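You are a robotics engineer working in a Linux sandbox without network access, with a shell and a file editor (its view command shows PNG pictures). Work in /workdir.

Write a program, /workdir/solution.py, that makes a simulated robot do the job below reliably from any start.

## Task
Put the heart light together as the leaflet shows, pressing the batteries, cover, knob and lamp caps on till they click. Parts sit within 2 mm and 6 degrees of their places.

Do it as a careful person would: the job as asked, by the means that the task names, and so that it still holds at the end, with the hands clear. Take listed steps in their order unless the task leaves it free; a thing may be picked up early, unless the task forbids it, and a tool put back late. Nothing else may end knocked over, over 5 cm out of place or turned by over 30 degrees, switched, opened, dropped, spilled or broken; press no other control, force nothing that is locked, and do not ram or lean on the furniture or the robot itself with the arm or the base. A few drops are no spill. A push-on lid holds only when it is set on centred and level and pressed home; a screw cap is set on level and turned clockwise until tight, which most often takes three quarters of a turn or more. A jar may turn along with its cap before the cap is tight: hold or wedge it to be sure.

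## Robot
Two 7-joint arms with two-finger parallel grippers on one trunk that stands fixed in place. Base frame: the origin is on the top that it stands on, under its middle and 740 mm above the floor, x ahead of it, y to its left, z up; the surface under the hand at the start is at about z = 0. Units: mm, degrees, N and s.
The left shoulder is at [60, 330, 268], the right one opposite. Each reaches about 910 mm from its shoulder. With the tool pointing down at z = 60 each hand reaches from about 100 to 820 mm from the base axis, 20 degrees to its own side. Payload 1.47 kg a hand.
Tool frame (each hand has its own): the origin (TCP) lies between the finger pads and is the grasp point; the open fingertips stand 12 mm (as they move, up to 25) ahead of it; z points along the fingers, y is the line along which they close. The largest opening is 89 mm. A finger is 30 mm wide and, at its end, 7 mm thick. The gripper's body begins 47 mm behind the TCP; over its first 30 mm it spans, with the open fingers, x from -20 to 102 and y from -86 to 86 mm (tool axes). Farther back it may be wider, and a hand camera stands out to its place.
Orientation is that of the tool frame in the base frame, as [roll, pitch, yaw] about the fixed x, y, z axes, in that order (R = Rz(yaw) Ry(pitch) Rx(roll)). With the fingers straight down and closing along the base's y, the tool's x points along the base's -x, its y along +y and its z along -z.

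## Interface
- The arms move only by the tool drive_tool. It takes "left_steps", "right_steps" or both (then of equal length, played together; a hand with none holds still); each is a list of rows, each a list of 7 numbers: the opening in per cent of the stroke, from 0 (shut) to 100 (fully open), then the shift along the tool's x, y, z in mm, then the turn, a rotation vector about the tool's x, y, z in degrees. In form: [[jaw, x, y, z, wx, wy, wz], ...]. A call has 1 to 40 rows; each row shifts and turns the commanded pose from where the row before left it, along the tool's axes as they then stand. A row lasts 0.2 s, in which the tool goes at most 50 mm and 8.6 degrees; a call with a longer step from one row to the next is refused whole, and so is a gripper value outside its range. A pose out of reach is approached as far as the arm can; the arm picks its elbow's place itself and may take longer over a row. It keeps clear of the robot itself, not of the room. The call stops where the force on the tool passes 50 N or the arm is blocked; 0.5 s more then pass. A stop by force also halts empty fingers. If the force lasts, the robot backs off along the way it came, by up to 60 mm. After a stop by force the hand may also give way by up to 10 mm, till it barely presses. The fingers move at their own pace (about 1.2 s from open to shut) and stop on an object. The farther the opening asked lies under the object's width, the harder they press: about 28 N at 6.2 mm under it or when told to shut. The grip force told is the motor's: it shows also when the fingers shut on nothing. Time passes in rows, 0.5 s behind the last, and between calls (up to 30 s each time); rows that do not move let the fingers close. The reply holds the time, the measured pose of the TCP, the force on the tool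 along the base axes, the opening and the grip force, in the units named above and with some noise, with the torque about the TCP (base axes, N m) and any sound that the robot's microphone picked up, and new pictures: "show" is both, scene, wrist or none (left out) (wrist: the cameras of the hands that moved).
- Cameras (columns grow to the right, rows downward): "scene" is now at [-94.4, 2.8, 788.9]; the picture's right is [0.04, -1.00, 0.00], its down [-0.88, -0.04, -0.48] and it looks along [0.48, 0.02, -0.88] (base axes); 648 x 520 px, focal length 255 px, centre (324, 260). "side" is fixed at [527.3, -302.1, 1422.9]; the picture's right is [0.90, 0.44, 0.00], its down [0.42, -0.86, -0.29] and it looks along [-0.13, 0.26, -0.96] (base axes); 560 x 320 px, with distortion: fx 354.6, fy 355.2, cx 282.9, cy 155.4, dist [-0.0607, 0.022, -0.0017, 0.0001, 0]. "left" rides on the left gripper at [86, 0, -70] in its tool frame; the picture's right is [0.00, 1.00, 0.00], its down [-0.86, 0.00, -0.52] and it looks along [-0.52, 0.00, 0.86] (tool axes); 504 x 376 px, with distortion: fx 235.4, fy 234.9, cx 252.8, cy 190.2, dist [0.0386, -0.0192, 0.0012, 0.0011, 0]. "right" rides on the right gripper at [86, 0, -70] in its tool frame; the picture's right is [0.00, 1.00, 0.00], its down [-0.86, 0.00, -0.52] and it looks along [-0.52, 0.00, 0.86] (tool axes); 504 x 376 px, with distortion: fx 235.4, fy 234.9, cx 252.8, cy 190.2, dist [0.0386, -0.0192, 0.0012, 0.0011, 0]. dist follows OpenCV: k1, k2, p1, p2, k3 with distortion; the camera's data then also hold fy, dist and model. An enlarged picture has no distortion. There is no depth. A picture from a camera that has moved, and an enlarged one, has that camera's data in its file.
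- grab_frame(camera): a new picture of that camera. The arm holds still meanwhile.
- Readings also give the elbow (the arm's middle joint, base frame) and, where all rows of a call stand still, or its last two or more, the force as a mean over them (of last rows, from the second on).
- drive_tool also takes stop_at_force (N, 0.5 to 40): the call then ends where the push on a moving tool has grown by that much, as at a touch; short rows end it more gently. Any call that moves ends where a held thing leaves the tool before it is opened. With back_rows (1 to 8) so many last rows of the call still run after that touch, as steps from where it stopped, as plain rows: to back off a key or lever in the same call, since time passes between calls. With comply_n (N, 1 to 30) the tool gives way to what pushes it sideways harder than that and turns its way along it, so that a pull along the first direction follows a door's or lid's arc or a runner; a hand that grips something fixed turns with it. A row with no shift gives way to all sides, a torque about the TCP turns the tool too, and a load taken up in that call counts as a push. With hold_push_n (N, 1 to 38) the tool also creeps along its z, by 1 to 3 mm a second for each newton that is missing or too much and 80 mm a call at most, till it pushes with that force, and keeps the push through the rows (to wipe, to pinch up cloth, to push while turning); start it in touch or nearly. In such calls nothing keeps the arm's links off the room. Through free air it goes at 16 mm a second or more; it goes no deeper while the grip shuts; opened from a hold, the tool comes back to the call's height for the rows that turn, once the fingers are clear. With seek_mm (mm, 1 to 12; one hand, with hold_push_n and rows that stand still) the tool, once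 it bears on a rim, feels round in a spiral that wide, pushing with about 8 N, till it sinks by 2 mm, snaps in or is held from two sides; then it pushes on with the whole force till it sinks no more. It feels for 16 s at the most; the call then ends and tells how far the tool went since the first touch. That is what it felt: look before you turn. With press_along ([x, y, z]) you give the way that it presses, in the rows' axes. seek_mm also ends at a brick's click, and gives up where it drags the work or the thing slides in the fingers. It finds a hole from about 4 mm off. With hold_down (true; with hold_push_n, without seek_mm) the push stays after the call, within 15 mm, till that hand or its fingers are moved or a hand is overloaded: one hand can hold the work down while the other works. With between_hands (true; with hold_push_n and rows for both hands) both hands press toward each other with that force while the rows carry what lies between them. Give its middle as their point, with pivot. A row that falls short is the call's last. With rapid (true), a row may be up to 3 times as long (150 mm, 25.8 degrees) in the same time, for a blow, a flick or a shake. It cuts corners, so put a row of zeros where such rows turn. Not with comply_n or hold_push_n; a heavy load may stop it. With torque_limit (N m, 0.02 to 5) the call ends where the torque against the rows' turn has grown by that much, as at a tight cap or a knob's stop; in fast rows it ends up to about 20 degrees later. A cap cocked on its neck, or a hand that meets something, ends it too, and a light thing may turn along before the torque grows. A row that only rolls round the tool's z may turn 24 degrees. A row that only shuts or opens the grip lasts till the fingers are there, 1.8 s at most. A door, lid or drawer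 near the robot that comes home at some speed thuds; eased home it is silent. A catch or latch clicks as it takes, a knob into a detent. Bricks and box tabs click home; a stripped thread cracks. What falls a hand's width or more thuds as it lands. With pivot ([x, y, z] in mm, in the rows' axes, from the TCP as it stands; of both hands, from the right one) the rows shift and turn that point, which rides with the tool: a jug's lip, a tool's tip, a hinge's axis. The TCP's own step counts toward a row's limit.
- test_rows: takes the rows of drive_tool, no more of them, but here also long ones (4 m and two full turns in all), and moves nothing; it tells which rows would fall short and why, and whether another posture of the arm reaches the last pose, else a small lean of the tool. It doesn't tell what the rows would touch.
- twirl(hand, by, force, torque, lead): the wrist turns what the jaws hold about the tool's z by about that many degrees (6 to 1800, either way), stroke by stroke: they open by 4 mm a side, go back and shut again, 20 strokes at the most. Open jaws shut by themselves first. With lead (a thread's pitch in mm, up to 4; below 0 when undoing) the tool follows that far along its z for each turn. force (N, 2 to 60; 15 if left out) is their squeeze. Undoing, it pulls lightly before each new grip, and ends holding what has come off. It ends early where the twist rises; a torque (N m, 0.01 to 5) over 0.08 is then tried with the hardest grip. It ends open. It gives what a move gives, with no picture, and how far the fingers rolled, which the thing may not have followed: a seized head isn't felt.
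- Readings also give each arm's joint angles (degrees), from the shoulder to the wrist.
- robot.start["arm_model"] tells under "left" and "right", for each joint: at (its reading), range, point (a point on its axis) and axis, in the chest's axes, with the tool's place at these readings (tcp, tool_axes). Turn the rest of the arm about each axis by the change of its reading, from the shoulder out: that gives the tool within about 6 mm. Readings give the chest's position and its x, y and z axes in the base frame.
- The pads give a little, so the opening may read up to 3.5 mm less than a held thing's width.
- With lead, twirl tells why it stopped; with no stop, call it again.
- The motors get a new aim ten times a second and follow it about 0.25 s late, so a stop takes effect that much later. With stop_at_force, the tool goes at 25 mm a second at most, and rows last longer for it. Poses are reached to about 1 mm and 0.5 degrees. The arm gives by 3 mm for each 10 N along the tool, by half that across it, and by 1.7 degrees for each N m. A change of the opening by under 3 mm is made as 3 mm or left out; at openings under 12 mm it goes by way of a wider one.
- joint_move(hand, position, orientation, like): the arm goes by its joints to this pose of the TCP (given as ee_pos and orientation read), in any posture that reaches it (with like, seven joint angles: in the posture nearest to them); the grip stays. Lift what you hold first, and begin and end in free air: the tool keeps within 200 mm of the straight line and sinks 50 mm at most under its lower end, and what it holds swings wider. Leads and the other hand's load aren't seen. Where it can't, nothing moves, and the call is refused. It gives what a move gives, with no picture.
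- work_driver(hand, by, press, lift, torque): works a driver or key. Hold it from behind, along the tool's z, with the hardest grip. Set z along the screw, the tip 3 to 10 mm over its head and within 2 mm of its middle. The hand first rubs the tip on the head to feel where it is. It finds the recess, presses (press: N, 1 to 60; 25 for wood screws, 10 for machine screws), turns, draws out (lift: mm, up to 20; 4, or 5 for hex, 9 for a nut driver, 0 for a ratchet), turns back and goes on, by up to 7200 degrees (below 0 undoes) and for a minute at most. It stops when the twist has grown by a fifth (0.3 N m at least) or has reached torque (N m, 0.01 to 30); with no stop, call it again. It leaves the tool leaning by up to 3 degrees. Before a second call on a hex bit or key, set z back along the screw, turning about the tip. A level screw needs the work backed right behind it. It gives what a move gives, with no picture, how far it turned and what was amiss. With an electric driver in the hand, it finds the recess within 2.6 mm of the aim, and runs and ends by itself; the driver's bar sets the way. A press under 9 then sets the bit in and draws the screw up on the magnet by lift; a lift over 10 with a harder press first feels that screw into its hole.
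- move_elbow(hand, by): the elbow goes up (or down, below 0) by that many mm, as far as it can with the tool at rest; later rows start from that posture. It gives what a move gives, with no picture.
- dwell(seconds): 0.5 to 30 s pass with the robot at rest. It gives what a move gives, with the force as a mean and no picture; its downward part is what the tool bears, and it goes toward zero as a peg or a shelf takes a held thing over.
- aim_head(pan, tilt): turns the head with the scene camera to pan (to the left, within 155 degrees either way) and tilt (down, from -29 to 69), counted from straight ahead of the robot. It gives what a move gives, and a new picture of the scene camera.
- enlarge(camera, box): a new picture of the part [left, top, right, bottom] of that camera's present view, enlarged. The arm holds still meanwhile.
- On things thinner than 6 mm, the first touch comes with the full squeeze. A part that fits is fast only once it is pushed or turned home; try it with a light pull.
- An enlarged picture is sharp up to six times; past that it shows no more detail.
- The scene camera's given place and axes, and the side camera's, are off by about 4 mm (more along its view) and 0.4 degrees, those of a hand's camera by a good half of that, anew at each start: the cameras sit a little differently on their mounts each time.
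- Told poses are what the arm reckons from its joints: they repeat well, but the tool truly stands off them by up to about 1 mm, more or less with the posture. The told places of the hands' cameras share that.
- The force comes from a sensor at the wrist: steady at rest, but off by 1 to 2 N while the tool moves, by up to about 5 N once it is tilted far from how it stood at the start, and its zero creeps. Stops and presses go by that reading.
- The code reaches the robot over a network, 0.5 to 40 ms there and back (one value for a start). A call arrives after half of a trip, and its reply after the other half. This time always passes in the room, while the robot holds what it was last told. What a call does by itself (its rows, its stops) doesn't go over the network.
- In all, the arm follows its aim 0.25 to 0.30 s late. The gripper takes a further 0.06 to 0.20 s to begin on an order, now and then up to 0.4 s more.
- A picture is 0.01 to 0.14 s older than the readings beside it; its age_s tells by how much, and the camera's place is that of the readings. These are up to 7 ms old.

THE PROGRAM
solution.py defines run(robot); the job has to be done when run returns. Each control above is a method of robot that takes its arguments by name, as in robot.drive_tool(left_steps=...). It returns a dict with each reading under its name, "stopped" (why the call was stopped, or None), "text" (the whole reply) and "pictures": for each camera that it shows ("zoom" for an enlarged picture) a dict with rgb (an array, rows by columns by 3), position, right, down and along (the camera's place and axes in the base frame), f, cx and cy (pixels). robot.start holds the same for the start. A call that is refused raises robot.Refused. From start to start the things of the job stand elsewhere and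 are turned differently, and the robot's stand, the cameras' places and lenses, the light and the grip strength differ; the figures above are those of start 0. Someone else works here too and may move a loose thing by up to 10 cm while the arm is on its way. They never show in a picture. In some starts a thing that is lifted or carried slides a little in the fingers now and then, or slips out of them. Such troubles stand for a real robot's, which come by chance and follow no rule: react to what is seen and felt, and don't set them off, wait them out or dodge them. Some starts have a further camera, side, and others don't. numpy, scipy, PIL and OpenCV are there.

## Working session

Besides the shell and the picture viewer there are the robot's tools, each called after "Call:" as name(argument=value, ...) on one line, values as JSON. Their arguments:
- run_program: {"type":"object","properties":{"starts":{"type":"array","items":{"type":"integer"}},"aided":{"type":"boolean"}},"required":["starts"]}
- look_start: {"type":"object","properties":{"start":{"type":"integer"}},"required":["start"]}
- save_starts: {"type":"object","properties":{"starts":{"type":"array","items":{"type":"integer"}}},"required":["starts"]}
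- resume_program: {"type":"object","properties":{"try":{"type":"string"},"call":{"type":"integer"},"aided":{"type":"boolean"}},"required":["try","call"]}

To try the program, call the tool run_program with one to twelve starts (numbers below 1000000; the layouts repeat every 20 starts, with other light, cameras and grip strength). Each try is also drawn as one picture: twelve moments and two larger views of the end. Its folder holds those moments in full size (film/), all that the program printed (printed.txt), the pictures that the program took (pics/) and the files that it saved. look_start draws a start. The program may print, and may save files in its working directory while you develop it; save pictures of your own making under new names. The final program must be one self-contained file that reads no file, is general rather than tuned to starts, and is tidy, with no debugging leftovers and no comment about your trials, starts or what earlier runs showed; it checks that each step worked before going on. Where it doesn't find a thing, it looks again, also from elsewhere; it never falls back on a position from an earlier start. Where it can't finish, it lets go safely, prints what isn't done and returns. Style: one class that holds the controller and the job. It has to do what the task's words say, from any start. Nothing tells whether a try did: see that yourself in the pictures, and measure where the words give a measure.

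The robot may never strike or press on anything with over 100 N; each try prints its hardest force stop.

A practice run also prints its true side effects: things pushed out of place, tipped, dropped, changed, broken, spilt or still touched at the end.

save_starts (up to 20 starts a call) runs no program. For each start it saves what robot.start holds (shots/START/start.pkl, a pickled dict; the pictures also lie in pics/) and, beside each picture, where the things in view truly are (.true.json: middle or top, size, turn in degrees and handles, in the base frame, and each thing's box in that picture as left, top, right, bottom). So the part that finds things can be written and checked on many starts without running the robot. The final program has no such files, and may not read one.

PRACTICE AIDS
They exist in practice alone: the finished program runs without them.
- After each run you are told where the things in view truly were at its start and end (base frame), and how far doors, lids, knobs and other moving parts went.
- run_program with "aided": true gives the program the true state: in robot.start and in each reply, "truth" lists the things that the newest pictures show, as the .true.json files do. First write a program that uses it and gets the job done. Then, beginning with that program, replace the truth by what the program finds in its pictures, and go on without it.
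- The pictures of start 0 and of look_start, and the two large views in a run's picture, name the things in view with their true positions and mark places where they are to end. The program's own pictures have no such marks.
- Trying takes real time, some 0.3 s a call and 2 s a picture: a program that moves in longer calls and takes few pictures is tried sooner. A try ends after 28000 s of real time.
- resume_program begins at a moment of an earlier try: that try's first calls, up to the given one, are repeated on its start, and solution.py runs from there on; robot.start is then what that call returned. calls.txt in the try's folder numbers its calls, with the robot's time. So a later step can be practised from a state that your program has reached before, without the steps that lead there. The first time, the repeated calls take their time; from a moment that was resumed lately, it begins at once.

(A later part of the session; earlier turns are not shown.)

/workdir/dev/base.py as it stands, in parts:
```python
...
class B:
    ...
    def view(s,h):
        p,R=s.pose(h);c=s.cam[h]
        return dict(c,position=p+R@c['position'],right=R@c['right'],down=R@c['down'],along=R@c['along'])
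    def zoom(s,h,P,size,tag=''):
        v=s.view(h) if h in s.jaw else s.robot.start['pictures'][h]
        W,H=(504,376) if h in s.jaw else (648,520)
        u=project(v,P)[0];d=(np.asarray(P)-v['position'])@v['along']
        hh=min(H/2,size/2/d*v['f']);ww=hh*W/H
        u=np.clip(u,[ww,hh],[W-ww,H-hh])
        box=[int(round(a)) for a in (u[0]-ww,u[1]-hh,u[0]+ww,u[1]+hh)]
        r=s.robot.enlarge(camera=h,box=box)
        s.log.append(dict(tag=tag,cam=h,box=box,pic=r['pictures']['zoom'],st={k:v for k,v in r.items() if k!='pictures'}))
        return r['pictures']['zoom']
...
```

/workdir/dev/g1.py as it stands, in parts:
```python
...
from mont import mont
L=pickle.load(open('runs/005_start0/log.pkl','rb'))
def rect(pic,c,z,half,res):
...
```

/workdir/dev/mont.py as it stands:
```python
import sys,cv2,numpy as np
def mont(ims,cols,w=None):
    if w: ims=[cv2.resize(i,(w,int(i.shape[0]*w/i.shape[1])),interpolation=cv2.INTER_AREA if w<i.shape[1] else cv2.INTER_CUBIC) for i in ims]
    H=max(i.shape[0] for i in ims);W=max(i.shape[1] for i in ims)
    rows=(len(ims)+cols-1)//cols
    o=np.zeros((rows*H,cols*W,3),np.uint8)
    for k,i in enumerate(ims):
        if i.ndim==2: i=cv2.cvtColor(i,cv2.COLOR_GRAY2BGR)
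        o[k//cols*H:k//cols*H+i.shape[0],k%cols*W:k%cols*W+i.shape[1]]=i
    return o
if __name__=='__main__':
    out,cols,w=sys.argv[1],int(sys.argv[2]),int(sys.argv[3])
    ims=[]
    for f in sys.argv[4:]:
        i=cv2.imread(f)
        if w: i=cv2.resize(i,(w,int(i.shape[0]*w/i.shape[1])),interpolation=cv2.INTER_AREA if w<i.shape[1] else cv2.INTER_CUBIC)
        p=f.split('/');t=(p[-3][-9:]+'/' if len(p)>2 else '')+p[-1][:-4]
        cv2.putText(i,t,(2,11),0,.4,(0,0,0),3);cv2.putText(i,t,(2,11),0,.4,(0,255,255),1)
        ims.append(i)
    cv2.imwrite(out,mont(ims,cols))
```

View /workdir/v/a.png

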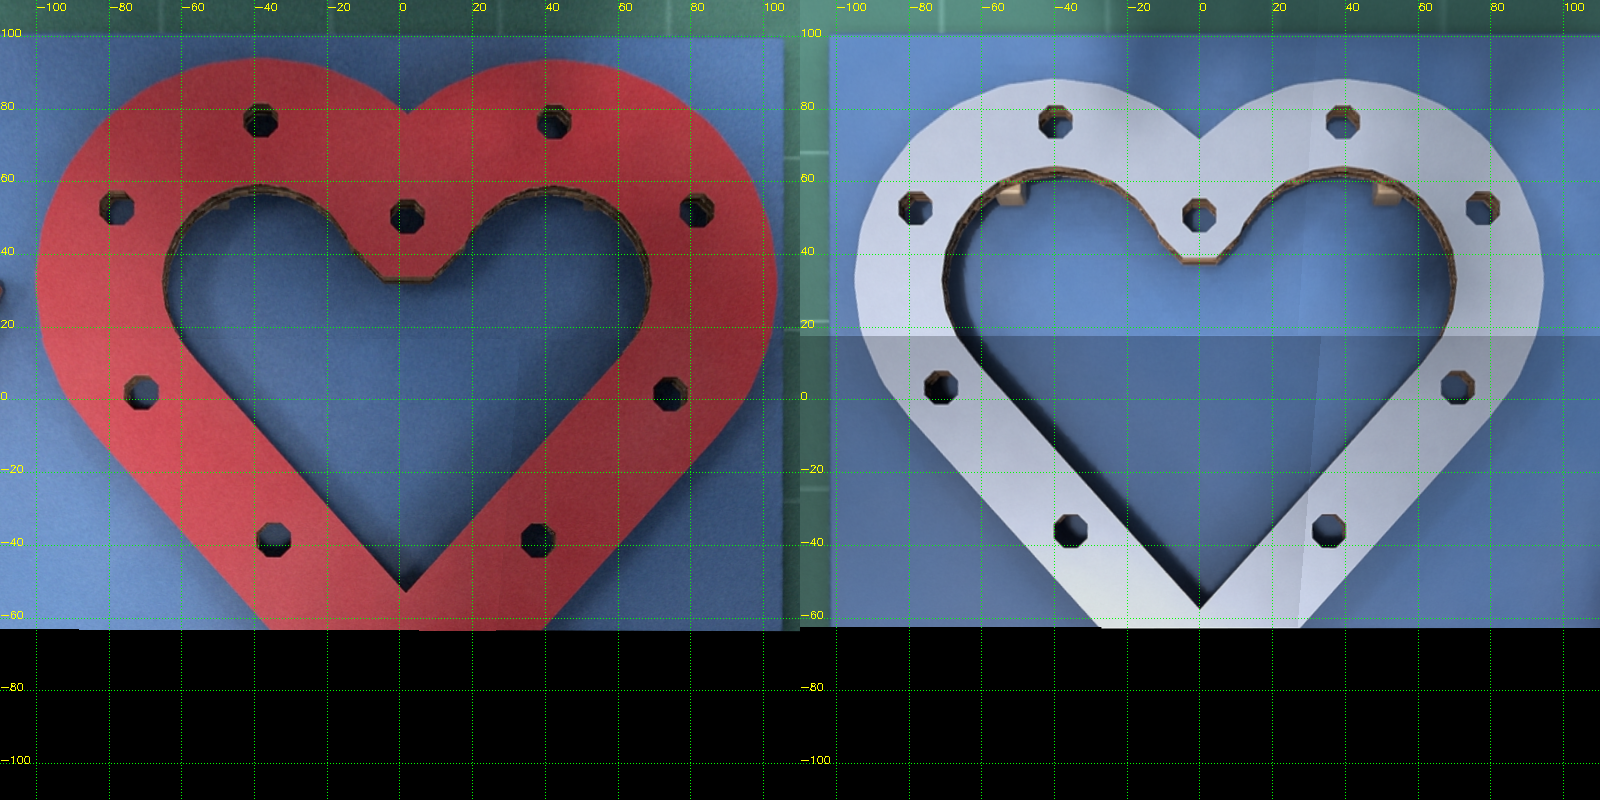

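View /workdir/v/b.png

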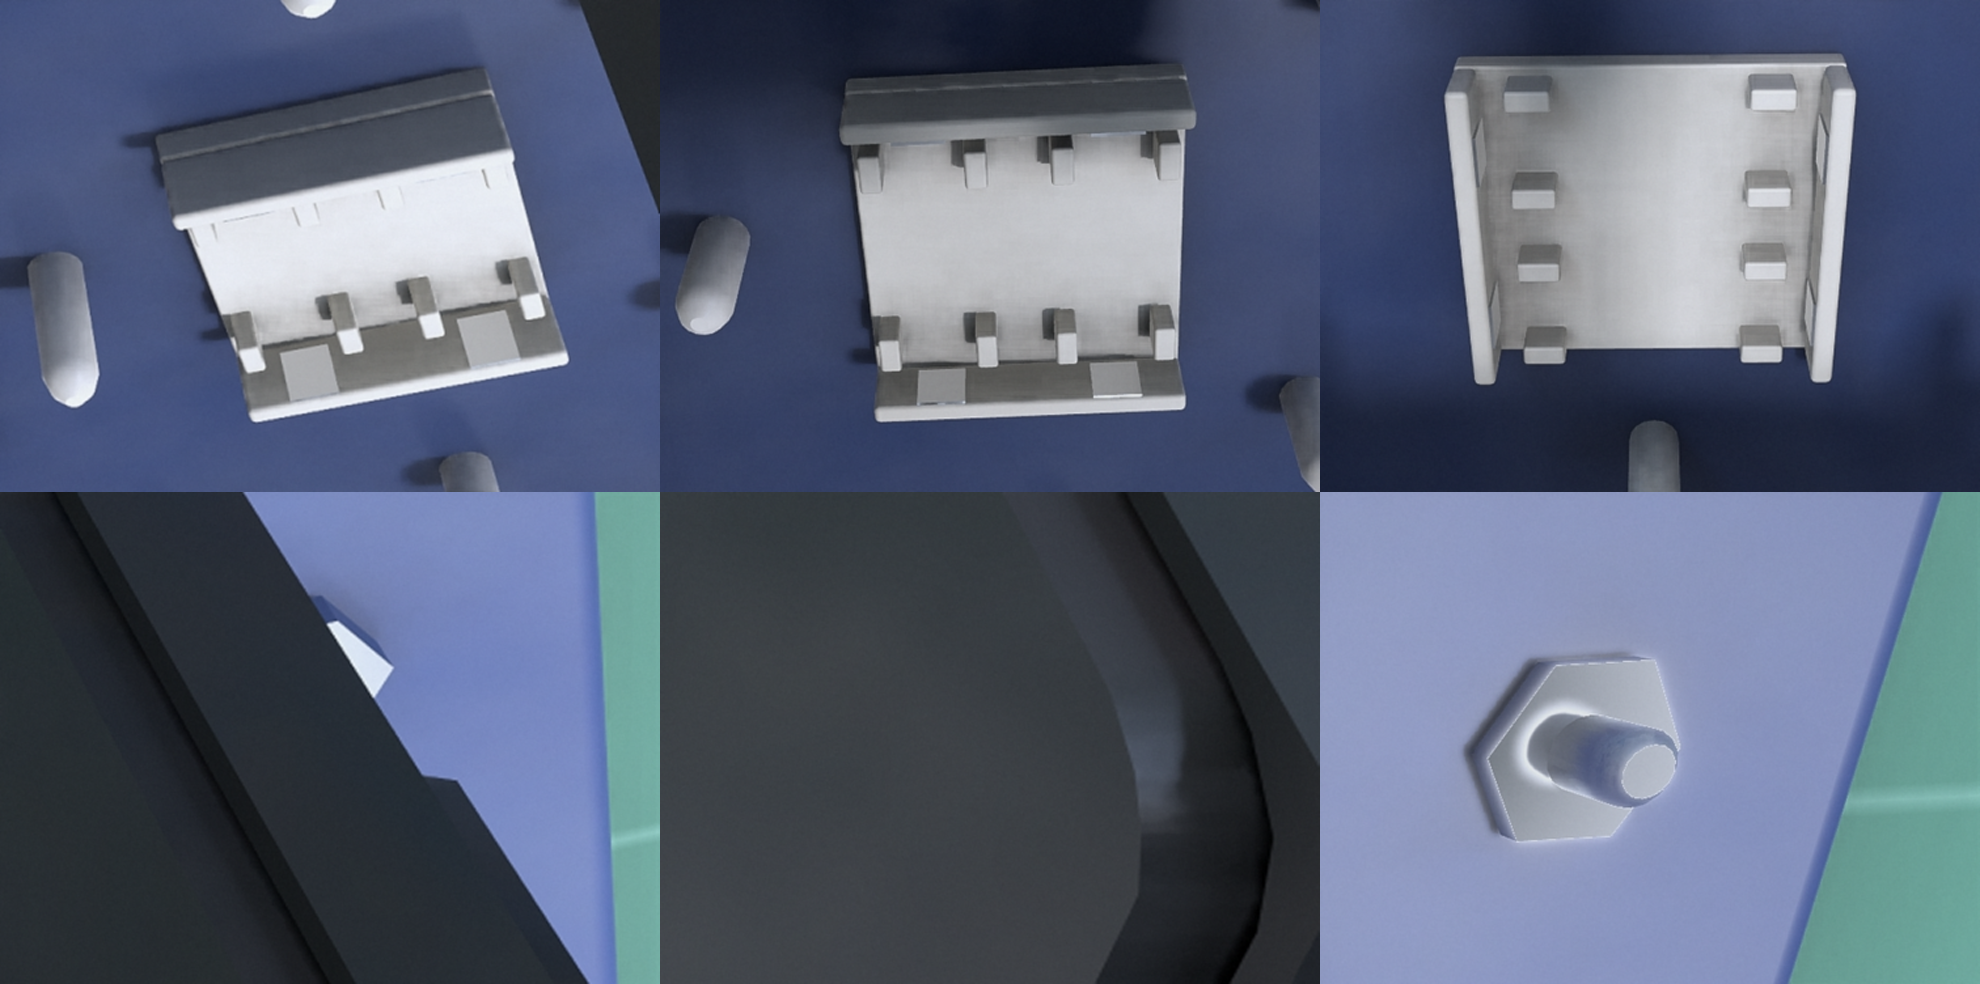

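```bash
cd /workdir; cat > dev/g2.py <<'E'
from g1 import *
last=None
for e in L:
    h=e['cam'];st=e['st'];p=np.array(st[h+'_ee_pos']);R=Rot.from_euler('xyz',st[h+'_orientation'],degrees=True).as_matrix()
    c=e['pic'];C=R.T@np.c_[c['right'],c['down'],c['along']]
    if e['tag'].endswith('F') or e['tag']=='holder':print(h,e['tag'],p,st[h+'_orientation'],R.T@(c['position']-p),Rot.from_matrix(C).as_euler('xyz',degrees=True),st[h+'_joint angles'] if e['tag'].endswith('F') else '')
for s in range(8):
    st=pickle.load(open(f'shots/{s}/start.pkl','rb'))
    for h in('left','right'):
        p=np.array(st[h+'_ee_pos']);R=Rot.from_euler('xyz',st[h+'_orientation'],degrees=True).as_matrix()
        c=st['pictures'][h];C=R.T@np.c_[c['right'],c['down'],c['along']]
        print(s,h,R.T@(c['position']-p),Rot.from_matrix(C).as_euler('xyz',degrees=True),c['f'],c['cx'],c['dist'][0],st[h+'_joint angles'])
ims=[]
for s in range(12):
    st=pickle.load(open(f'shots/{s}/start.pkl','rb'))
    ims.append(st['pictures'][('left','right')[s%2]]['rgb'][...,::-1])
cv2.imwrite('v/a.png',mont(ims,4,420))
E
PYTHONPATH=dev python3 dev/g2.py
```

```text
Traceback (most recent call last):
  File "/workdir/dev/g2.py", line 1, in <module>
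    from g1 import *
  File "/workdir/dev/g1.py", line 2, in <module>
    from base import *
  File "/workdir/dev/base.py", line 2, in <module>
    import numpy as np, cv2
ModuleNotFoundError: No module named 'cv2'
```

View /workdir/v/a.png

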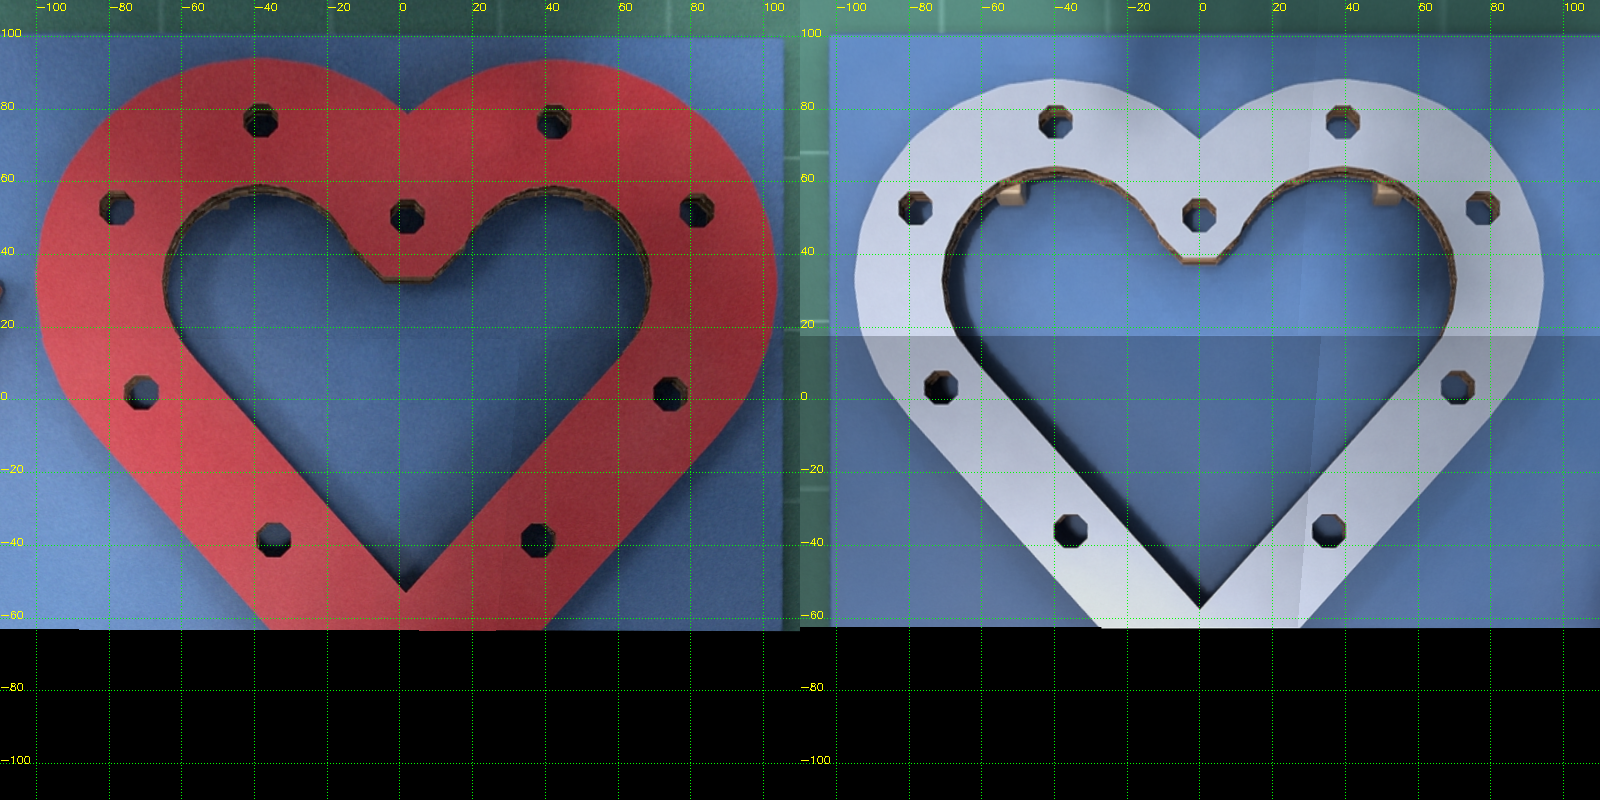

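```bash
cd /workdir; python3 dev/g2.py
```

```text
Traceback (most recent call last):
  File "/workdir/dev/g2.py", line 4, in <module>
    h=e['cam'];st=e['st'];p=np.array(st[h+'_ee_pos']);R=Rot.from_euler('xyz',st[h+'_orientation'],degrees=True).as_matrix()
                                     ~~^^^^^^^^^^^^^
KeyError: 'left_ee_pos'
```

View /workdir/v/a.png

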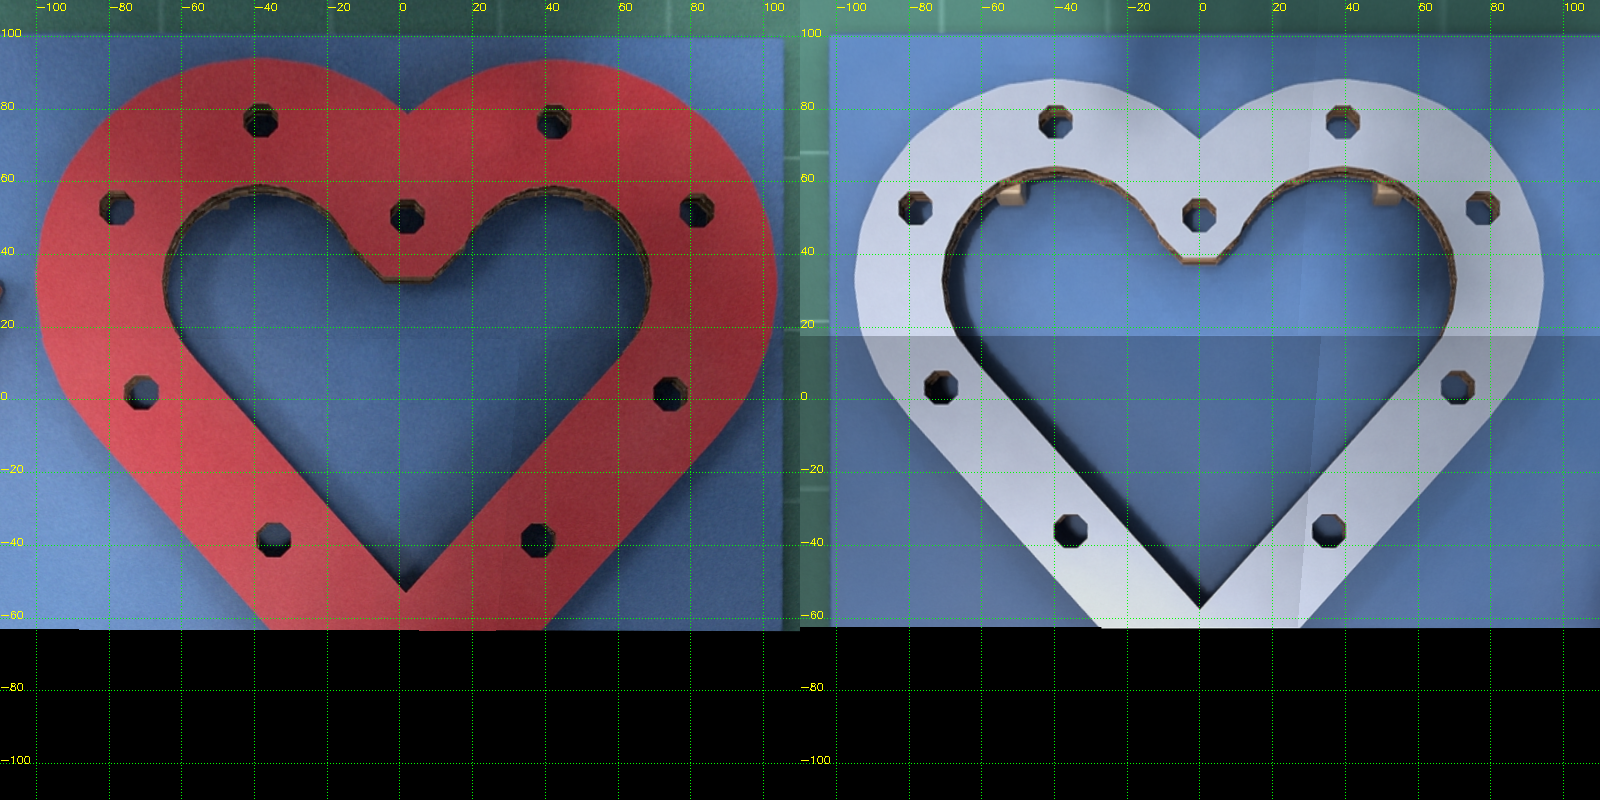

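```bash
cd /workdir; rm v/*.png; sed -i "s/st={k:v for k,v in r.items() if k!='pictures'}/st={k:v for k,v in s.st.items() if k!='pictures'},truth=r.get('truth')/" dev/base.py; sed -i '3,6d' dev/g2.py; python3 dev/g2.py
```

```text
0 left [ 86.   -0.2 -69.8] [-31.05  -0.    89.91] 235.4 252.8 0.0386 [-22.5, -9.0, 7.6, 110.4, 1.2, 78.5, 164.8]
0 right [ 85.   -0.3 -69.1] [-31.09   0.04  89.93] 235.4 252.8 0.0386 [46.1, -14.9, -8.1, 120.5, -2.1, 74.3, -141.1]
1 left [ 85.68   0.26 -69.85] [-31.02  -0.04  89.9 ] 235.4 252.8 0.0386 [35.1, -10.2, 4.4, 117.2, 0.9, 72.8, -140.9]
1 right [ 85.58  -0.6  -69.55] [-31.01  -0.09  89.94] 235.4 252.8 0.0386 [-83.4, 31.4, 100.2, 113.6, -32.0, 75.0, -152.3]
2 left [ 86.3    0.25 -69.9 ] [-31.16   0.04  90.04] 235.4 252.8 0.0386 [23.3, -0.3, 3.9, 113.6, 0.0, 66.7, -152.7]
2 right [ 84.9   -0.55 -68.8 ] [-31.14   0.06  90.06] 235.4 252.8 0.0386 [70.3, -29.8, -55.1, 124.6, -24.9, 75.0, -154.0]
3 left [ 85.96  -0.65 -69.9 ] [-31.09  -0.02  89.94] 235.4 252.8 0.0386 [81.9, -50.5, -43.0, 122.9, -32.2, 97.3, -133.3]
3 right [ 85.1   0.1 -68.9] [-31.15   0.01  89.97] 235.4 252.8 0.0386 [43.9, -13.9, -5.5, 114.6, -1.3, 79.2, -141.1]
4 left [ 85.32  -0.15 -69.65] [-31.11   0.02  90.  ] 235.4 252.8 0.0386 [42.2, -14.0, -4.0, 116.4, -1.0, 77.6, -141.5]
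4 right [ 86.     0.27 -69.  ] [-31.04   0.02  90.03] 235.4 252.8 0.0386 [74.2, -41.9, -42.8, 126.6, -26.9, 87.1, -138.8]
5 left [ 86.1  -0.1 -69.4] [-31.    -0.02  90.04] 235.4 252.8 0.0386 [39.8, -12.9, -1.5, 113.8, -0.3, 79.2, -141.6]
5 right [ 85.18  -0.2  -69.25] [-31.03  -0.08  90.08] 235.4 252.8 0.0386 [-58.4, -26.3, 44.5, 123.0, 18.5, 77.0, 158.8]
6 left [ 85.4   -0.25 -69.7 ] [-31.17  -0.11  90.07] 235.4 252.8 0.0386 [35.7, -26.6, -16.1, 124.5, -7.2, 81.2, -157.6]
6 right [ 85.94   1.   -69.2 ] [-31.15  -0.05  90.08] 235.4 252.8 0.0386 [61.4, -27.0, -23.8, 124.6, -10.6, 80.7, -138.3]
7 left [ 85.82   0.52 -69.55] [-31.14   0.04  89.9 ] 235.4 252.8 0.0386 [26.2, 1.0, 7.9, 110.5, -0.2, 68.6, -145.9]
7 right [ 85.92  -0.79 -69.25] [-31.14   0.04  89.94] 235.4 252.8 0.0386 [75.0, -33.7, -64.5, 122.8, -31.3, 75.7, -156.6]
```

View /workdir/v/a.png

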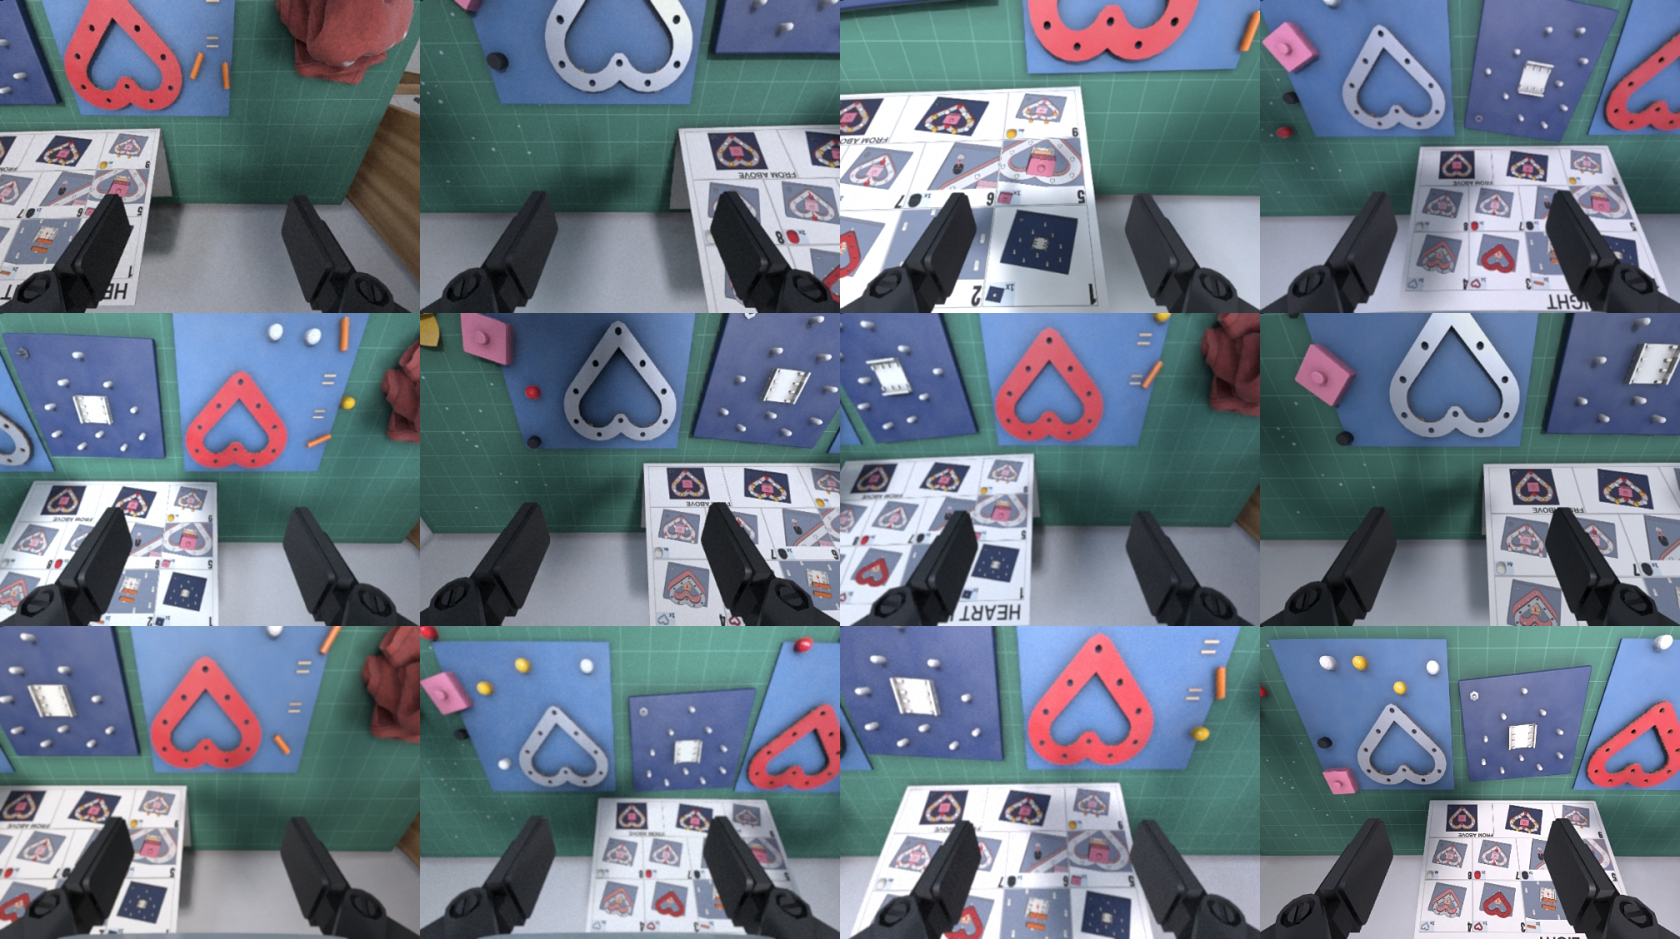

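```bash
cd /workdir; cat > dev/core.py <<'E'
import cv2
import numpy as np
from scipy.ndimage import gaussian_filter1d
from scipy.optimize import least_squares
from scipy.spatial.transform import Rotation


def turn(vector):
    return Rotation.from_rotvec(vector, degrees=True).as_matrix()

def turn_of(matrix):
    return Rotation.from_matrix(matrix).as_rotvec(degrees=True)

def frame(place=(0, 0, 0), axes=np.eye(3)):
    pose = np.eye(4)
    pose[:3, :3], pose[:3, 3] = axes, place
    return pose

def carry(pose, points):
    return np.asarray(points, float) @ pose[:3, :3].T + pose[:3, 3]

def unit(v):
    return v / np.maximum(np.linalg.norm(v, axis=-1, keepdims=True), 1e-9)

def lathe(profile, at=(0, 0), sides=24):
    a = np.arange(sides) * 2 * np.pi / sides
    return np.vstack([np.c_[at[0] + r * np.cos(a), at[1] + r * np.sin(a), np.full(sides, z)] for r, z in profile])

def block(xs, ys, zs, bevel=0.0):
    corners = np.array([[x, y, z] for x in xs for y in ys for z in zs], float)
    if not bevel:
        return corners
    outward = np.sign(corners - corners.mean(0))
    ways = unit(np.array(list(np.ndindex(2, 2, 2))[1:], float))
    return np.vstack([corners + bevel * outward * (way - 1) for way in ways])

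def pixels(view, points):
    local = (np.asarray(points, float) - view['pose'][:3, 3]) @ view['pose'][:3, :3]
    return view['centre'] + view['f'] * local[..., :2] / np.maximum(local[..., 2:], 1.0)

def depth(view, points):
    return (np.asarray(points, float) - view['pose'][:3, 3]) @ view['pose'][:3, 2]

def sight(view, spots):
    flat = (np.asarray(spots, float) - view['centre']) / view['f']
    return np.concatenate([flat, np.ones_like(flat[..., :1])], -1) @ view['pose'][:3, :3].T

def hull_order(spots):
    return cv2.convexHull(spots.astype(np.float32), clockwise=True, returnPoints=False).ravel()

def covered(spots, corners, margin):
    hull = corners[hull_order(corners)]
    along = unit(np.roll(hull, -1, 0) - hull)
    outward = np.c_[-along[:, 1], along[:, 0]]
    return (spots @ outward.T - (hull * outward).sum(1)).max(1) < margin

def sample_loop(loop, spots, spacing):
    sides = np.roll(spots, -1, 0) - spots
    lengths = np.linalg.norm(sides, axis=1) + 1e-9
    ends = np.cumsum(lengths)
    count = int(np.clip(ends[-1] / spacing, 12, 400))
    at = (np.arange(count) + 0.5) * ends[-1] / count
    side = np.searchsorted(ends, at)
    share = 1 - (ends[side] - at) / lengths[side]
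    points = loop[side] + share[:, None] * (np.roll(loop, -1, 0) - loop)[side]
    along = sides[side] / lengths[side, None]
    return points, np.c_[-along[:, 1], along[:, 0]]

def tint(colour, rgb):
    r, g, b = rgb[..., 0], rgb[..., 1], rgb[..., 2]
    if colour in ('red', 'pink'):
        return r - g
    if colour in ('yellow', 'orange'):
        return 0.7 * (r - b)
    if colour == 'white':
        return 1.5 * r - 0.8 * np.maximum(g, b)
    if colour == 'black':
        return r - 1.3 * np.maximum(g, b)
    return 0.8 * r + 0.3 * b - 1.2 * g

def contour(view, pose, feature):
    spacing = max(5.0, view['f'] / max(depth(view, pose[:3, 3]), 60))
    shapes = [pixels(view, carry(pose, shape)) for shape in feature['shapes']]
    points, normals = [], []
    for shape, spots in zip(feature['shapes'], shapes):
        order = hull_order(spots) if feature['solid'] else slice(None)
        found, outward = sample_loop(shape[order], spots[order], spacing)
        if feature.get('joined'):
            at = pixels(view, carry(pose, found))
            keep = ~np.any([covered(at, other, 0.5) for other in shapes if other is not spots], 0)
            found, outward = found[keep], outward[keep]
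        points.append(found)
        normals.append(outward)
    ids = np.concatenate([np.full(len(p), i) for i, p in enumerate(points)])
    points, normals = np.vstack(points), np.vstack(normals)
    placed = carry(pose, points)
    spots, far = pixels(view, placed), depth(view, placed)
    keep = np.all((spots > 3) & (spots < np.array(view['rgb'].shape[1::-1]) - 4), 1) & (far > 20)
    for solid in view['screens']:
        keep &= ~(covered(spots, pixels(view, solid), 2.0) & (far > depth(view, solid).min()))
    return points[keep], normals[keep], ids[keep]

def match_edges(view, pose, feature, reach):
    points, normals, ids = contour(view, pose, feature)
    if not len(points):
        return None
    placed = carry(pose, points)
    spots = pixels(view, placed)
    scale = view['f'] / depth(view, placed)
    span = np.maximum(reach * scale, 2.0)
    step = np.maximum(span / 14, 0.5)
    offsets = step[:, None] * np.arange(-18, 19)
    along = np.c_[normals[:, 1], -normals[:, 0]]
    grid = spots[:, None] + offsets[..., None] * normals[:, None]
    strips = [(grid + shift * along[:, None]).astype(np.float32) for shift in (-2, -1, 0, 1, 2)]
    if feature.get('small'):
        strips = strips[1:4]
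    profile = np.mean([cv2.remap(view['rgb'], s, None, cv2.INTER_LINEAR, borderMode=cv2.BORDER_REPLICATE) for s in strips], 0)
    fall = -gaussian_filter1d(tint(feature['colour'], profile), 1.4, axis=1, order=1)
    if reach <= 1:
        change = np.linalg.norm(gaussian_filter1d(profile, 1.4, axis=1, order=1), axis=2)
        fall = np.minimum(fall + 0.5 * change, 4 * fall)
    peak = (fall >= np.roll(fall, 1, 1)) & (fall > np.roll(fall, -1, 1)) & (abs(offsets) <= span[:, None])
    score = np.where(peak, fall * (1 - 0.5 * (offsets / span[:, None]) ** 2), 0)
    best, rows = np.clip(score.argmax(1), 1, 35), np.arange(len(points))
    before, top, after = (fall[rows, best + k] for k in (-1, 0, 1))
    shift = offsets[rows, best] + step * np.clip(0.5 * (after - before) / np.maximum(2 * top - before - after, 1e-6), -1, 1)
    edge = spots + shift[:, None] * normals
    planes = unit(np.cross(sight(view, edge), sight(view, edge + along)))
    return dict(points=points, planes=planes, levels=planes @ view['pose'][:3, 3], edge=edge, ids=ids,
                trust=np.clip((score[rows, best] - 0.7) / 2.0, 0, 1), noise=np.hypot(0.1, 0.35 / scale))

def fit(views, model, guess, slack, reaches=(4, 2, 1, 0.6), prior=None, axes=np.eye(3)):
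    pose, prior = guess.copy(), guess if prior is None else prior
    pull = np.kron(np.eye(2), axes.T) / np.asarray(slack, float)[:, None]
    for reach in reaches:
        found = [match_edges(view, pose, feature, reach) for view in views for feature in model]
        found = [f for f in found if f]
        if not found:
            return pose, 0.0, None
        edges = {key: np.concatenate([f[key] for f in found]) for key in found[0]}
        for width in (0.6, 0.4, 0.25, 0.15):
            placed = carry(pose, edges['points'])
            miss = (placed * edges['planes']).sum(1) - edges['levels']
            spread = np.maximum(width * reach, 1.5 * edges['noise'])
            weight = edges['trust'] / (1 + (miss / spread) ** 2) / spread
            slopes = np.c_[edges['planes'], np.radians(np.cross(placed - pose[:3, 3], edges['planes']))]
            away = np.r_[pose[:3, 3] - prior[:3, 3], turn_of(pose[:3, :3] @ prior[:3, :3].T)]
            move = np.linalg.lstsq(np.vstack([slopes * weight[:, None], pull]), -np.r_[miss * weight, pull @ away], rcond=None)[0]
            pose = frame(pose[:3, 3] + move[:3], turn(move[3:]) @ pose[:3, :3])
    miss = (carry(pose, edges['points']) * edges['planes']).sum(1) - edges['levels']
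    edges['miss'] = miss
    return pose, float(np.mean(edges['trust'] / (1 + (miss / (2 * edges['noise'])) ** 4))), edges
E
cat > dev/g3.py <<'E'
import pickle,sys
from core import *
from mont import mont
np.set_printoptions(precision=2,suppress=True,linewidth=200)
L=pickle.load(open('runs/005_start0/log.pkl','rb'))+[dict(e,tag='r3_%d'%i) for i,e in enumerate(pickle.load(open('runs/003_start0/log.pkl','rb')))]
MOUNT=frame((85.6,0,-69.4),Rotation.from_euler('xyz',[-31.1,0,90],degrees=True).as_matrix())
def mk(e):
    c=e['pic'];rgb=c['rgb']
    if 'dist' in c:
        K=np.array([[c['f'],0,c['cx']-.5],[0,c['fy'],c['cy']-.5],[0,0,1]]);K2=K.copy();K2[1,1]=c['f']
        rgb=cv2.undistort(rgb,K,c['dist'],None,K2)
    P=frame(c['position'],Rotation.from_matrix(np.c_[c['right'],c['down'],c['along']]).as_matrix())
    T=P@np.linalg.inv(MOUNT)
    scr=[carry(T,b) for s in(-1,1) for b in(block((-17,17),(s*42,s*60),(-30,14)),block((-15,15),(s*30,s*86),(-60,-22)))]
    return dict(rgb=rgb.astype(np.float32),pose=P,told=P.copy(),f=c['f'],centre=np.array([c['cx'],c['cy']])-.5,screens=scr,cam=e['cam'],tag=e['tag'])
V=[mk(e) for e in L]
def sym(h): return np.array([h[0],*h[1:5],h[5],*[(-x,y) for x,y in h[4:0:-1]]])
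H0=[(0,-77),(36,-37),(72,2.5),(79,52.5),(40,76.5),(0,50.5)]
def holes(h,r=4.9): return [lathe([(r,0)],p,8)[::-1] for p in sym(h)]
def draw(v,pose,model,edges=None,k=1):
    im=cv2.resize(v['rgb'][...,::-1].astype(np.uint8),None,fx=k,fy=k,interpolation=cv2.INTER_CUBIC)
    for f in model:
        p=contour(v,pose,f)[0]
        for u in pixels(v,carry(pose,p)): cv2.circle(im,tuple(((u+.5)*k*8-4).astype(int)),6,(0,255,0),-1,cv2.LINE_AA,3)
    return im
RZ=turn([0,0,-90])
if __name__=='__main__':
    obs=[]
    lampp=[(4,22),(4,36.5),(3.2,39.5),(1.4,42)]
    for v in V:
        t=v['tag'].rstrip('F')
        if t in('red','silver'):
            m=[dict(shapes=holes(H0),solid=False,colour='red' if t=='red' else 'white',small=1)]
            g=frame((419,285,19) if t=='red' else (418,-225,19),RZ)
        elif t=='board' or t in('r3_0','r3_4'):
            t='board';m=[dict(shapes=[lathe(lampp,p) for p in sym(H0)],solid=True,colour='white',small=1)];g=frame((400,32,0),RZ)
        else: continue
        p,q,e=fit([v],m,g,(3,3,3,.3,.3,1),(5,3,2,1.5,1))
        print(v['cam'],v['tag'],p[:3,3],turn_of(p[:3,:3]@RZ.T),round(q,2),np.median(e['miss']).round(2))
        obs.append((v,t,e))
    def unpack(x):
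        h=np.array(H0,float);h[1:5]+=x[:8].reshape(4,2);h[5,1]+=x[8]
        P={'red':frame((419+x[9],285+x[10],19),turn([0,0,-90+x[11]])),'silver':frame((418+x[12],-225+x[13],19),turn([0,0,-90+x[14]])),'board':frame((400+x[15],32+x[16],0),turn([0,0,-90+x[17]]))}
        M={c:frame(x[k:k+3],turn(x[k+3:k+6])) for c,k in(('left',18),('right',24))}
        return h,P,M
    def res(x):
        h,P,M=unpack(x);d=np.c_[sym(h)-sym(H0),np.zeros(10)];r=[]
        for i,(v,t,e) in enumerate(obs):
            X=carry(v['told']@np.linalg.inv(M[v['cam']])@np.linalg.inv(v['told'])@P[t],e['points']+d[e['ids']])+x[33+3*i:36+3*i]
            r.append(((X*e['planes']).sum(1)-e['levels']+x[30+list(P).index(t)])*e['trust']/e['noise'])
        return np.r_[np.concatenate(r),x[33:]/.3]
    s=least_squares(res,np.zeros(33+3*len(obs)),loss='soft_l1')
    h,P,M=unpack(s.x);print(h,s.x[9:18],s.x[18:30],s.x[30:33],s.x[33:].reshape(-1,3).T,np.std(s.fun),sep='\n')
    pickle.dump(M,open('dev/mount0.pkl','wb'))
E
python3 dev/g3.py
```

```text
left redF [417.42 283.46  21.47] [ 0.07 -0.08 -0.1 ] 0.85 -0.28
left red [417.62 283.28  20.94] [ 0.03  0.05 -0.12] 0.75 0.07
left red [417.37 283.28  21.73] [ 0.06  0.03 -0.14] 0.76 0.07
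left red [418.01 283.19  20.88] [-0.04 -0.02 -0.24] 0.77 0.09
left red [417.73 283.14  21.41] [ 0.01 -0.01 -0.28] 0.75 0.08
left redF [419.68 287.15  21.67] [-0.08  0.25 -0.08] 0.94 -0.15
left red [419.56 287.24  21.65] [-0.21  0.18 -0.07] 0.75 0.06
left red [419.64 287.26  22.06] [ 0.05  0.11 -0.02] 0.72 0.11
left red [419.05 287.33  20.99] [-0.05  0.05  0.07] 0.75 0.03
left red [418.64 287.05  20.37] [-0.01  0.03 -0.04] 0.72 0.07
left boardF [399.42  34.65   2.52] [-0.17  0.1   0.27] 0.89 -0.06
left boardF [396.44  33.67   2.86] [ 0.16 -0.07  0.22] 0.92 -0.04
left boardF [397.1   29.92   2.77] [ 0.18 -0.06  0.31] 0.97 -0.02
right silverF [ 419.41 -224.85   16.57] [ 0.05 -0.1   0.07] 0.92 -0.14
right silver [ 419.17 -224.77   16.85] [-0.02  0.02  0.09] 0.75 0.11
right silver [ 419.19 -225.13   17.25] [-0.06  0.06  0.02] 0.75 0.08
right silver [ 419.14 -224.85   16.97] [0.07 0.03 0.11] 0.8 0.1
right silver [ 419.26 -224.89   16.93] [-0.02 -0.02 -0.  ] 0.78 0.12
right silverF [ 418.72 -224.55   16.44] [-0.03  0.09  0.13] 0.94 -0.22
right silver [ 418.7  -225.05   17.07] [-0.13  0.09  0.07] 0.81 0.08
right silver [ 418.59 -224.63   16.34] [-0.07  0.    0.13] 0.77 0.08
right silver [ 418.41 -224.74   16.37] [ 0.01 -0.02 -0.14] 0.76 0.12
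right silver [ 418.47 -224.9    16.7 ] [ 0.   -0.04 -0.09] 0.84 0.1
right boardF [398.37  32.4   -2.32] [0.16 0.03 0.58] 0.74 0.09
right boardF [399.04  32.02  -2.56] [-0.15  0.1   0.51] 0.87 -0.04
right boardF [399.14  31.96  -2.66] [ 0.   -0.06  0.51] 0.95 -0.0
right r3_0 [399.58  32.31  -2.16] [ 0.   -0.11  0.46] 0.96 0.0
right r3_4 [399.67  32.18  -2.45] [-0.07  0.19  0.55] 0.87 -0.02
[[  0.   -77.  ]
 [ 35.8  -37.24]
 [ 71.6    2.5 ]
 [ 78.54  52.25]
 [ 39.77  76.11]
 [  0.    50.27]]
[-0.11  0.13  0.05  1.1  -0.07 -0.03 -0.91  0.04  0.4 ]
[ 2.84 -0.44  3.62  0.01 -0.17 -0.24  0.33  0.92 -1.61  0.01 -0.14  0.04]
[-0.04 -0.05  0.  ]
[[ 0.   -0.    0.06  0.01  0.12 -0.02 -0.02  0.01 -0.07 -0.09 -0.17 -0.22 -0.57  0.26  0.12  0.18  0.03  0.08 -0.06 -0.04 -0.13 -0.2  -0.24 -0.01  0.32 -0.09  0.26  0.81]
 [ 0.29  0.02  0.18 -0.08 -0.19 -0.08  0.02 -0.04 -0.   -0.05  0.2   0.38  0.11  0.05 -0.08 -0.01 -0.01  0.02  0.07 -0.04 -0.01  0.08 -0.05 -0.23 -0.36 -0.13  0.19 -0.15]
 [-0.29 -0.13 -0.14  0.15  0.05  0.13 -0.06  0.09  0.13  0.1  -0.11  0.03 -0.01  0.04  0.02  0.18  0.31  0.35 -0.01  0.11 -0.1  -0.08  0.02 -0.32 -0.29 -0.28  0.21 -0.18]]
1.1124770915812843
```

```bash
cd /workdir; rm -f v/*.png; cat > dev/g4.py <<'E'
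from g3 import *
M=pickle.load(open('dev/mount0.pkl','rb'))
for v in V: v['pose']=v['told']@M[v['cam']]
H=[(0,-78),(35.8,-38.24),(71.6,1.5),(78.54,51.25),(39.77,75.11),(0,49.27)]
ims=[]
def shape_fit(name,views,make,x0,pose,colour,joined=False,free=.3,sig=2,show=(0,),reaches=(2,1.5,1,1,.6,.5)):
    n=len(x0);x=np.r_[x0,np.zeros(3*len(views))].astype(float)
    sh=lambda x,i:frame(x[n+3*i:n+3+3*i])@pose
    for reach in reaches:
        f=dict(shapes=make(x[:n]),solid=True,colour=colour,joined=joined)
        E=[match_edges(v,sh(x,i),f,reach) for i,v in enumerate(views)]
        def res(x):
            S=make(x[:n]);r=[]
            for i,e in enumerate(E):
                if e is None: continue
                m=np.zeros(len(e['ids']))
                for k,s in enumerate(S):
                    w=e['ids']==k
                    m[w]=(e['planes'][w]@carry(sh(x,i),s).T).max(1)-e['levels'][w]
                r.append(m*e['trust']/np.maximum(e['noise'],reach/6))
            return np.r_[np.concatenate(r),x[n:]/free,(x[:n]-x0)/sig]
        s=least_squares(res,x,loss='cauchy');x=s.x
    print(name,x[:n],'shift',x[n:].reshape(-1,3).mean(0),np.median(abs(s.fun)).round(2))
    for i in show: ims.append(draw(views[i],sh(x,i),[dict(f,shapes=make(x[:n]))]))
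    return x[:n]
T=lambda *t:[v for v in V if v['tag'] in t]
BP=frame((400.1,32.04,0),turn([0,0,-89.55]))
if __name__=='__main__':
    shape_fit('board',T('boardF','r3_0','r3_4'),lambda x:[block((x[0],x[1]),(x[2],x[3]),(0,22),x[4])],[-115,115,-105,105,2],BP,'navy',free=.02,show=(6,))
    shape_fit('lamp',T('holder','r3_1','r3_3','r3_5')+T('lamp')[2::3],lambda x:[lathe([(x[0],22),(x[0],x[1]),(x[2],x[3]),(x[4],x[5])],p) for p in sym(H)],[4,36.5,3.2,39.5,1.4,42],BP,'white',free=.05,show=(4,))
    shape_fit('holder',T('holder','r3_1','r3_5'),lambda x:[block((-x[0],x[0]),(x[1],x[2]),(22,x[3]),.5),block((-x[0],-x[4]),(x[1],x[2]),(24,x[5]),.7),block((x[4],x[0]),(x[1],x[2]),(24,x[5]),.7)],[26,-13,33,25,23,36],BP,'white',True,.02,show=(3,5),reaches=(3,2,1.5,1,.6,.5))
    shape_fit('shaft',T('shaft')[1:3]+T('shaft')[4:]+T('r3_2'),lambda x:[lathe([(x[2],22),(x[2],x[3])],x[:2],6)[:,[1,0,2]]+[x[0]-x[1],x[1]-x[0],0],lathe([(3,24),(3,x[4]-2),(1.8,x[4])],x[:2])],[88,-80,8,24,34],BP,'white',True,.02,show=(2,4),reaches=(4,3,2,1.5,1,.6,.5))
    shape_fit('cap',T('r3_10'),lambda x:[lathe([(10.5,0),(10.5,x[0]),(x[1],x[2]),(x[3],20)],sides=48)],[14,9,18,6],frame((299,-304,6)),'yellow',free=2)
    shape_fit('knob',T('r3_8'),lambda x:[lathe([(11,0),(11,x[0]),(x[1],16)],sides=48)],[13,9.5],frame((480,-365,6)),'black',free=2)
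    shape_fit('cover',T('r3_9'),lambda x:[block((-x[0],x[0]),(-x[1],x[1]),(0,x[2]),x[3])@turn([0,0,x[4]]).T],[29.5,26.5,20,1,0],frame((345,-377,6),RZ),'pink',free=.1)
    shape_fit('batt',T('r3_12','r3_13','r3_14'),lambda x:[lathe([(x[0]-.5,-x[1]),(x[0],.5-x[1]),(x[0],x[1]-.5),(x[0]-.5,x[1])])[:,[2,0,1]]@turn([0,0,x[2]]).T],[5.25,22,-24],frame((436,413,11.25)),'orange',free=.3,show=(2,))
    for t,w,c,P in(('red',17,'red',(419.9,285.13,19)),('silver',12,'white',(420.1,-225.07,19))):
        def side(o):
            a=np.radians(np.linspace(-42,150 if o<0 else 128,24));arc=np.c_[40+(44+o)*np.cos(a),31+(44+o)*np.sin(a)]
            arc[0]-=.8*np.array([.743,-.669])
            half=np.vstack([[0,-78-o/.669],arc]);return np.c_[np.vstack([half,half[:0:-1]*[-1,1]]),np.zeros(49)]
        m=[dict(shapes=holes(H),solid=False,colour=c,small=1)]
        out=[]
        for v in T(t):
            p,q,e=fit([v],m,frame(P,RZ),(1,1,.2,.1,.1,.1),(2,1,.6))
            f=dict(shapes=[side(w),side(-w)[::-1]],solid=False,colour=c)
            e=match_edges(v,p,f,1.5);d=sight(v,e['edge']);X=v['pose'][:3,3]+d*((p[2,3]-v['pose'][2,3])/d[:,2:]);X=carry(np.linalg.inv(p),X);X[:,0]=abs(X[:,0])
            out.append(np.c_[X[:,:2],e['ids']])
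        ims.append(draw(v,p,m+[f]))
        o=np.vstack(out);ang=np.degrees(np.arctan2(o[:,1]-31,o[:,0]-40));rad=np.hypot(o[:,1]-31,o[:,0]-40)
        for k in(0,1):
            print(t,k,[round(float(np.median(rad[(o[:,2]==k)&(abs(ang-a)<6)])),1) for a in range(-42,126,12)],[round(float(np.median(((o[:,:2]-[0,-78])@[.743,-.669])[(o[:,2]==k)&(abs(o[:,1]-y)<6)])),2) for y in(-45,-30,-15)])
    cv2.imwrite('v/a.png',mont(ims,4))
E
python3 dev/g4.py
```

```text
board [-115.05  114.64 -105.04  104.71    4.51] shift [-0.15 -0.05 -0.02] 0.23
lamp [ 4.02 35.62  3.94 37.8   2.92 40.13] shift [ 0.05 -0.08 -0.15] 0.2
holder [ 25.64 -12.71  32.53  24.34  22.96  35.4 ] shift [-0.48 -0.14 -0.24] 0.06
shaft [ 88.89 -78.59   8.15  22.07  32.48] shift [0.18 0.3  0.  ] 0.19
cap [10.81  9.49 15.    5.27] shift [ 1.27 -0.29 -2.35] 0.38
knob [12.48  9.72] shift [ 2.01 -0.2  -3.52] 0.31
cover [28.95 25.91 22.37  2.71  0.19] shift [-1.67 -0.21 -0.  ] 0.17
batt [  5.17  21.51 -23.98] shift [-0.63  0.48 -0.13] 0.29
red 0 [60.1, 60.2, 60.2, 60.2, 60.3, 60.4, 60.5, 60.6, 60.6, 60.7, 60.8, 60.9, 60.9, 60.8] [16.97, 16.96, 16.96]
red 1 [26.0, 26.1, 26.1, 26.2, 26.3, 26.4, 26.5, 26.6, 26.6, 26.7, 26.8, 26.8, 26.9, 26.9] [-17.03, -17.01, -17.02]
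silver 0 [55.2, 55.2, 55.2, 55.2, 55.4, 55.5, 55.6, 55.7, 55.7, 55.8, 55.9, 55.9, 56.0, 56.0] [12.0, 12.01, 12.0]
silver 1 [31.0, 31.0, 31.1, 31.1, 31.2, 31.3, 31.4, 31.5, 31.5, 31.6, 31.7, 31.7, 31.8, 31.7] [-12.04, -12.03, -12.04]
```

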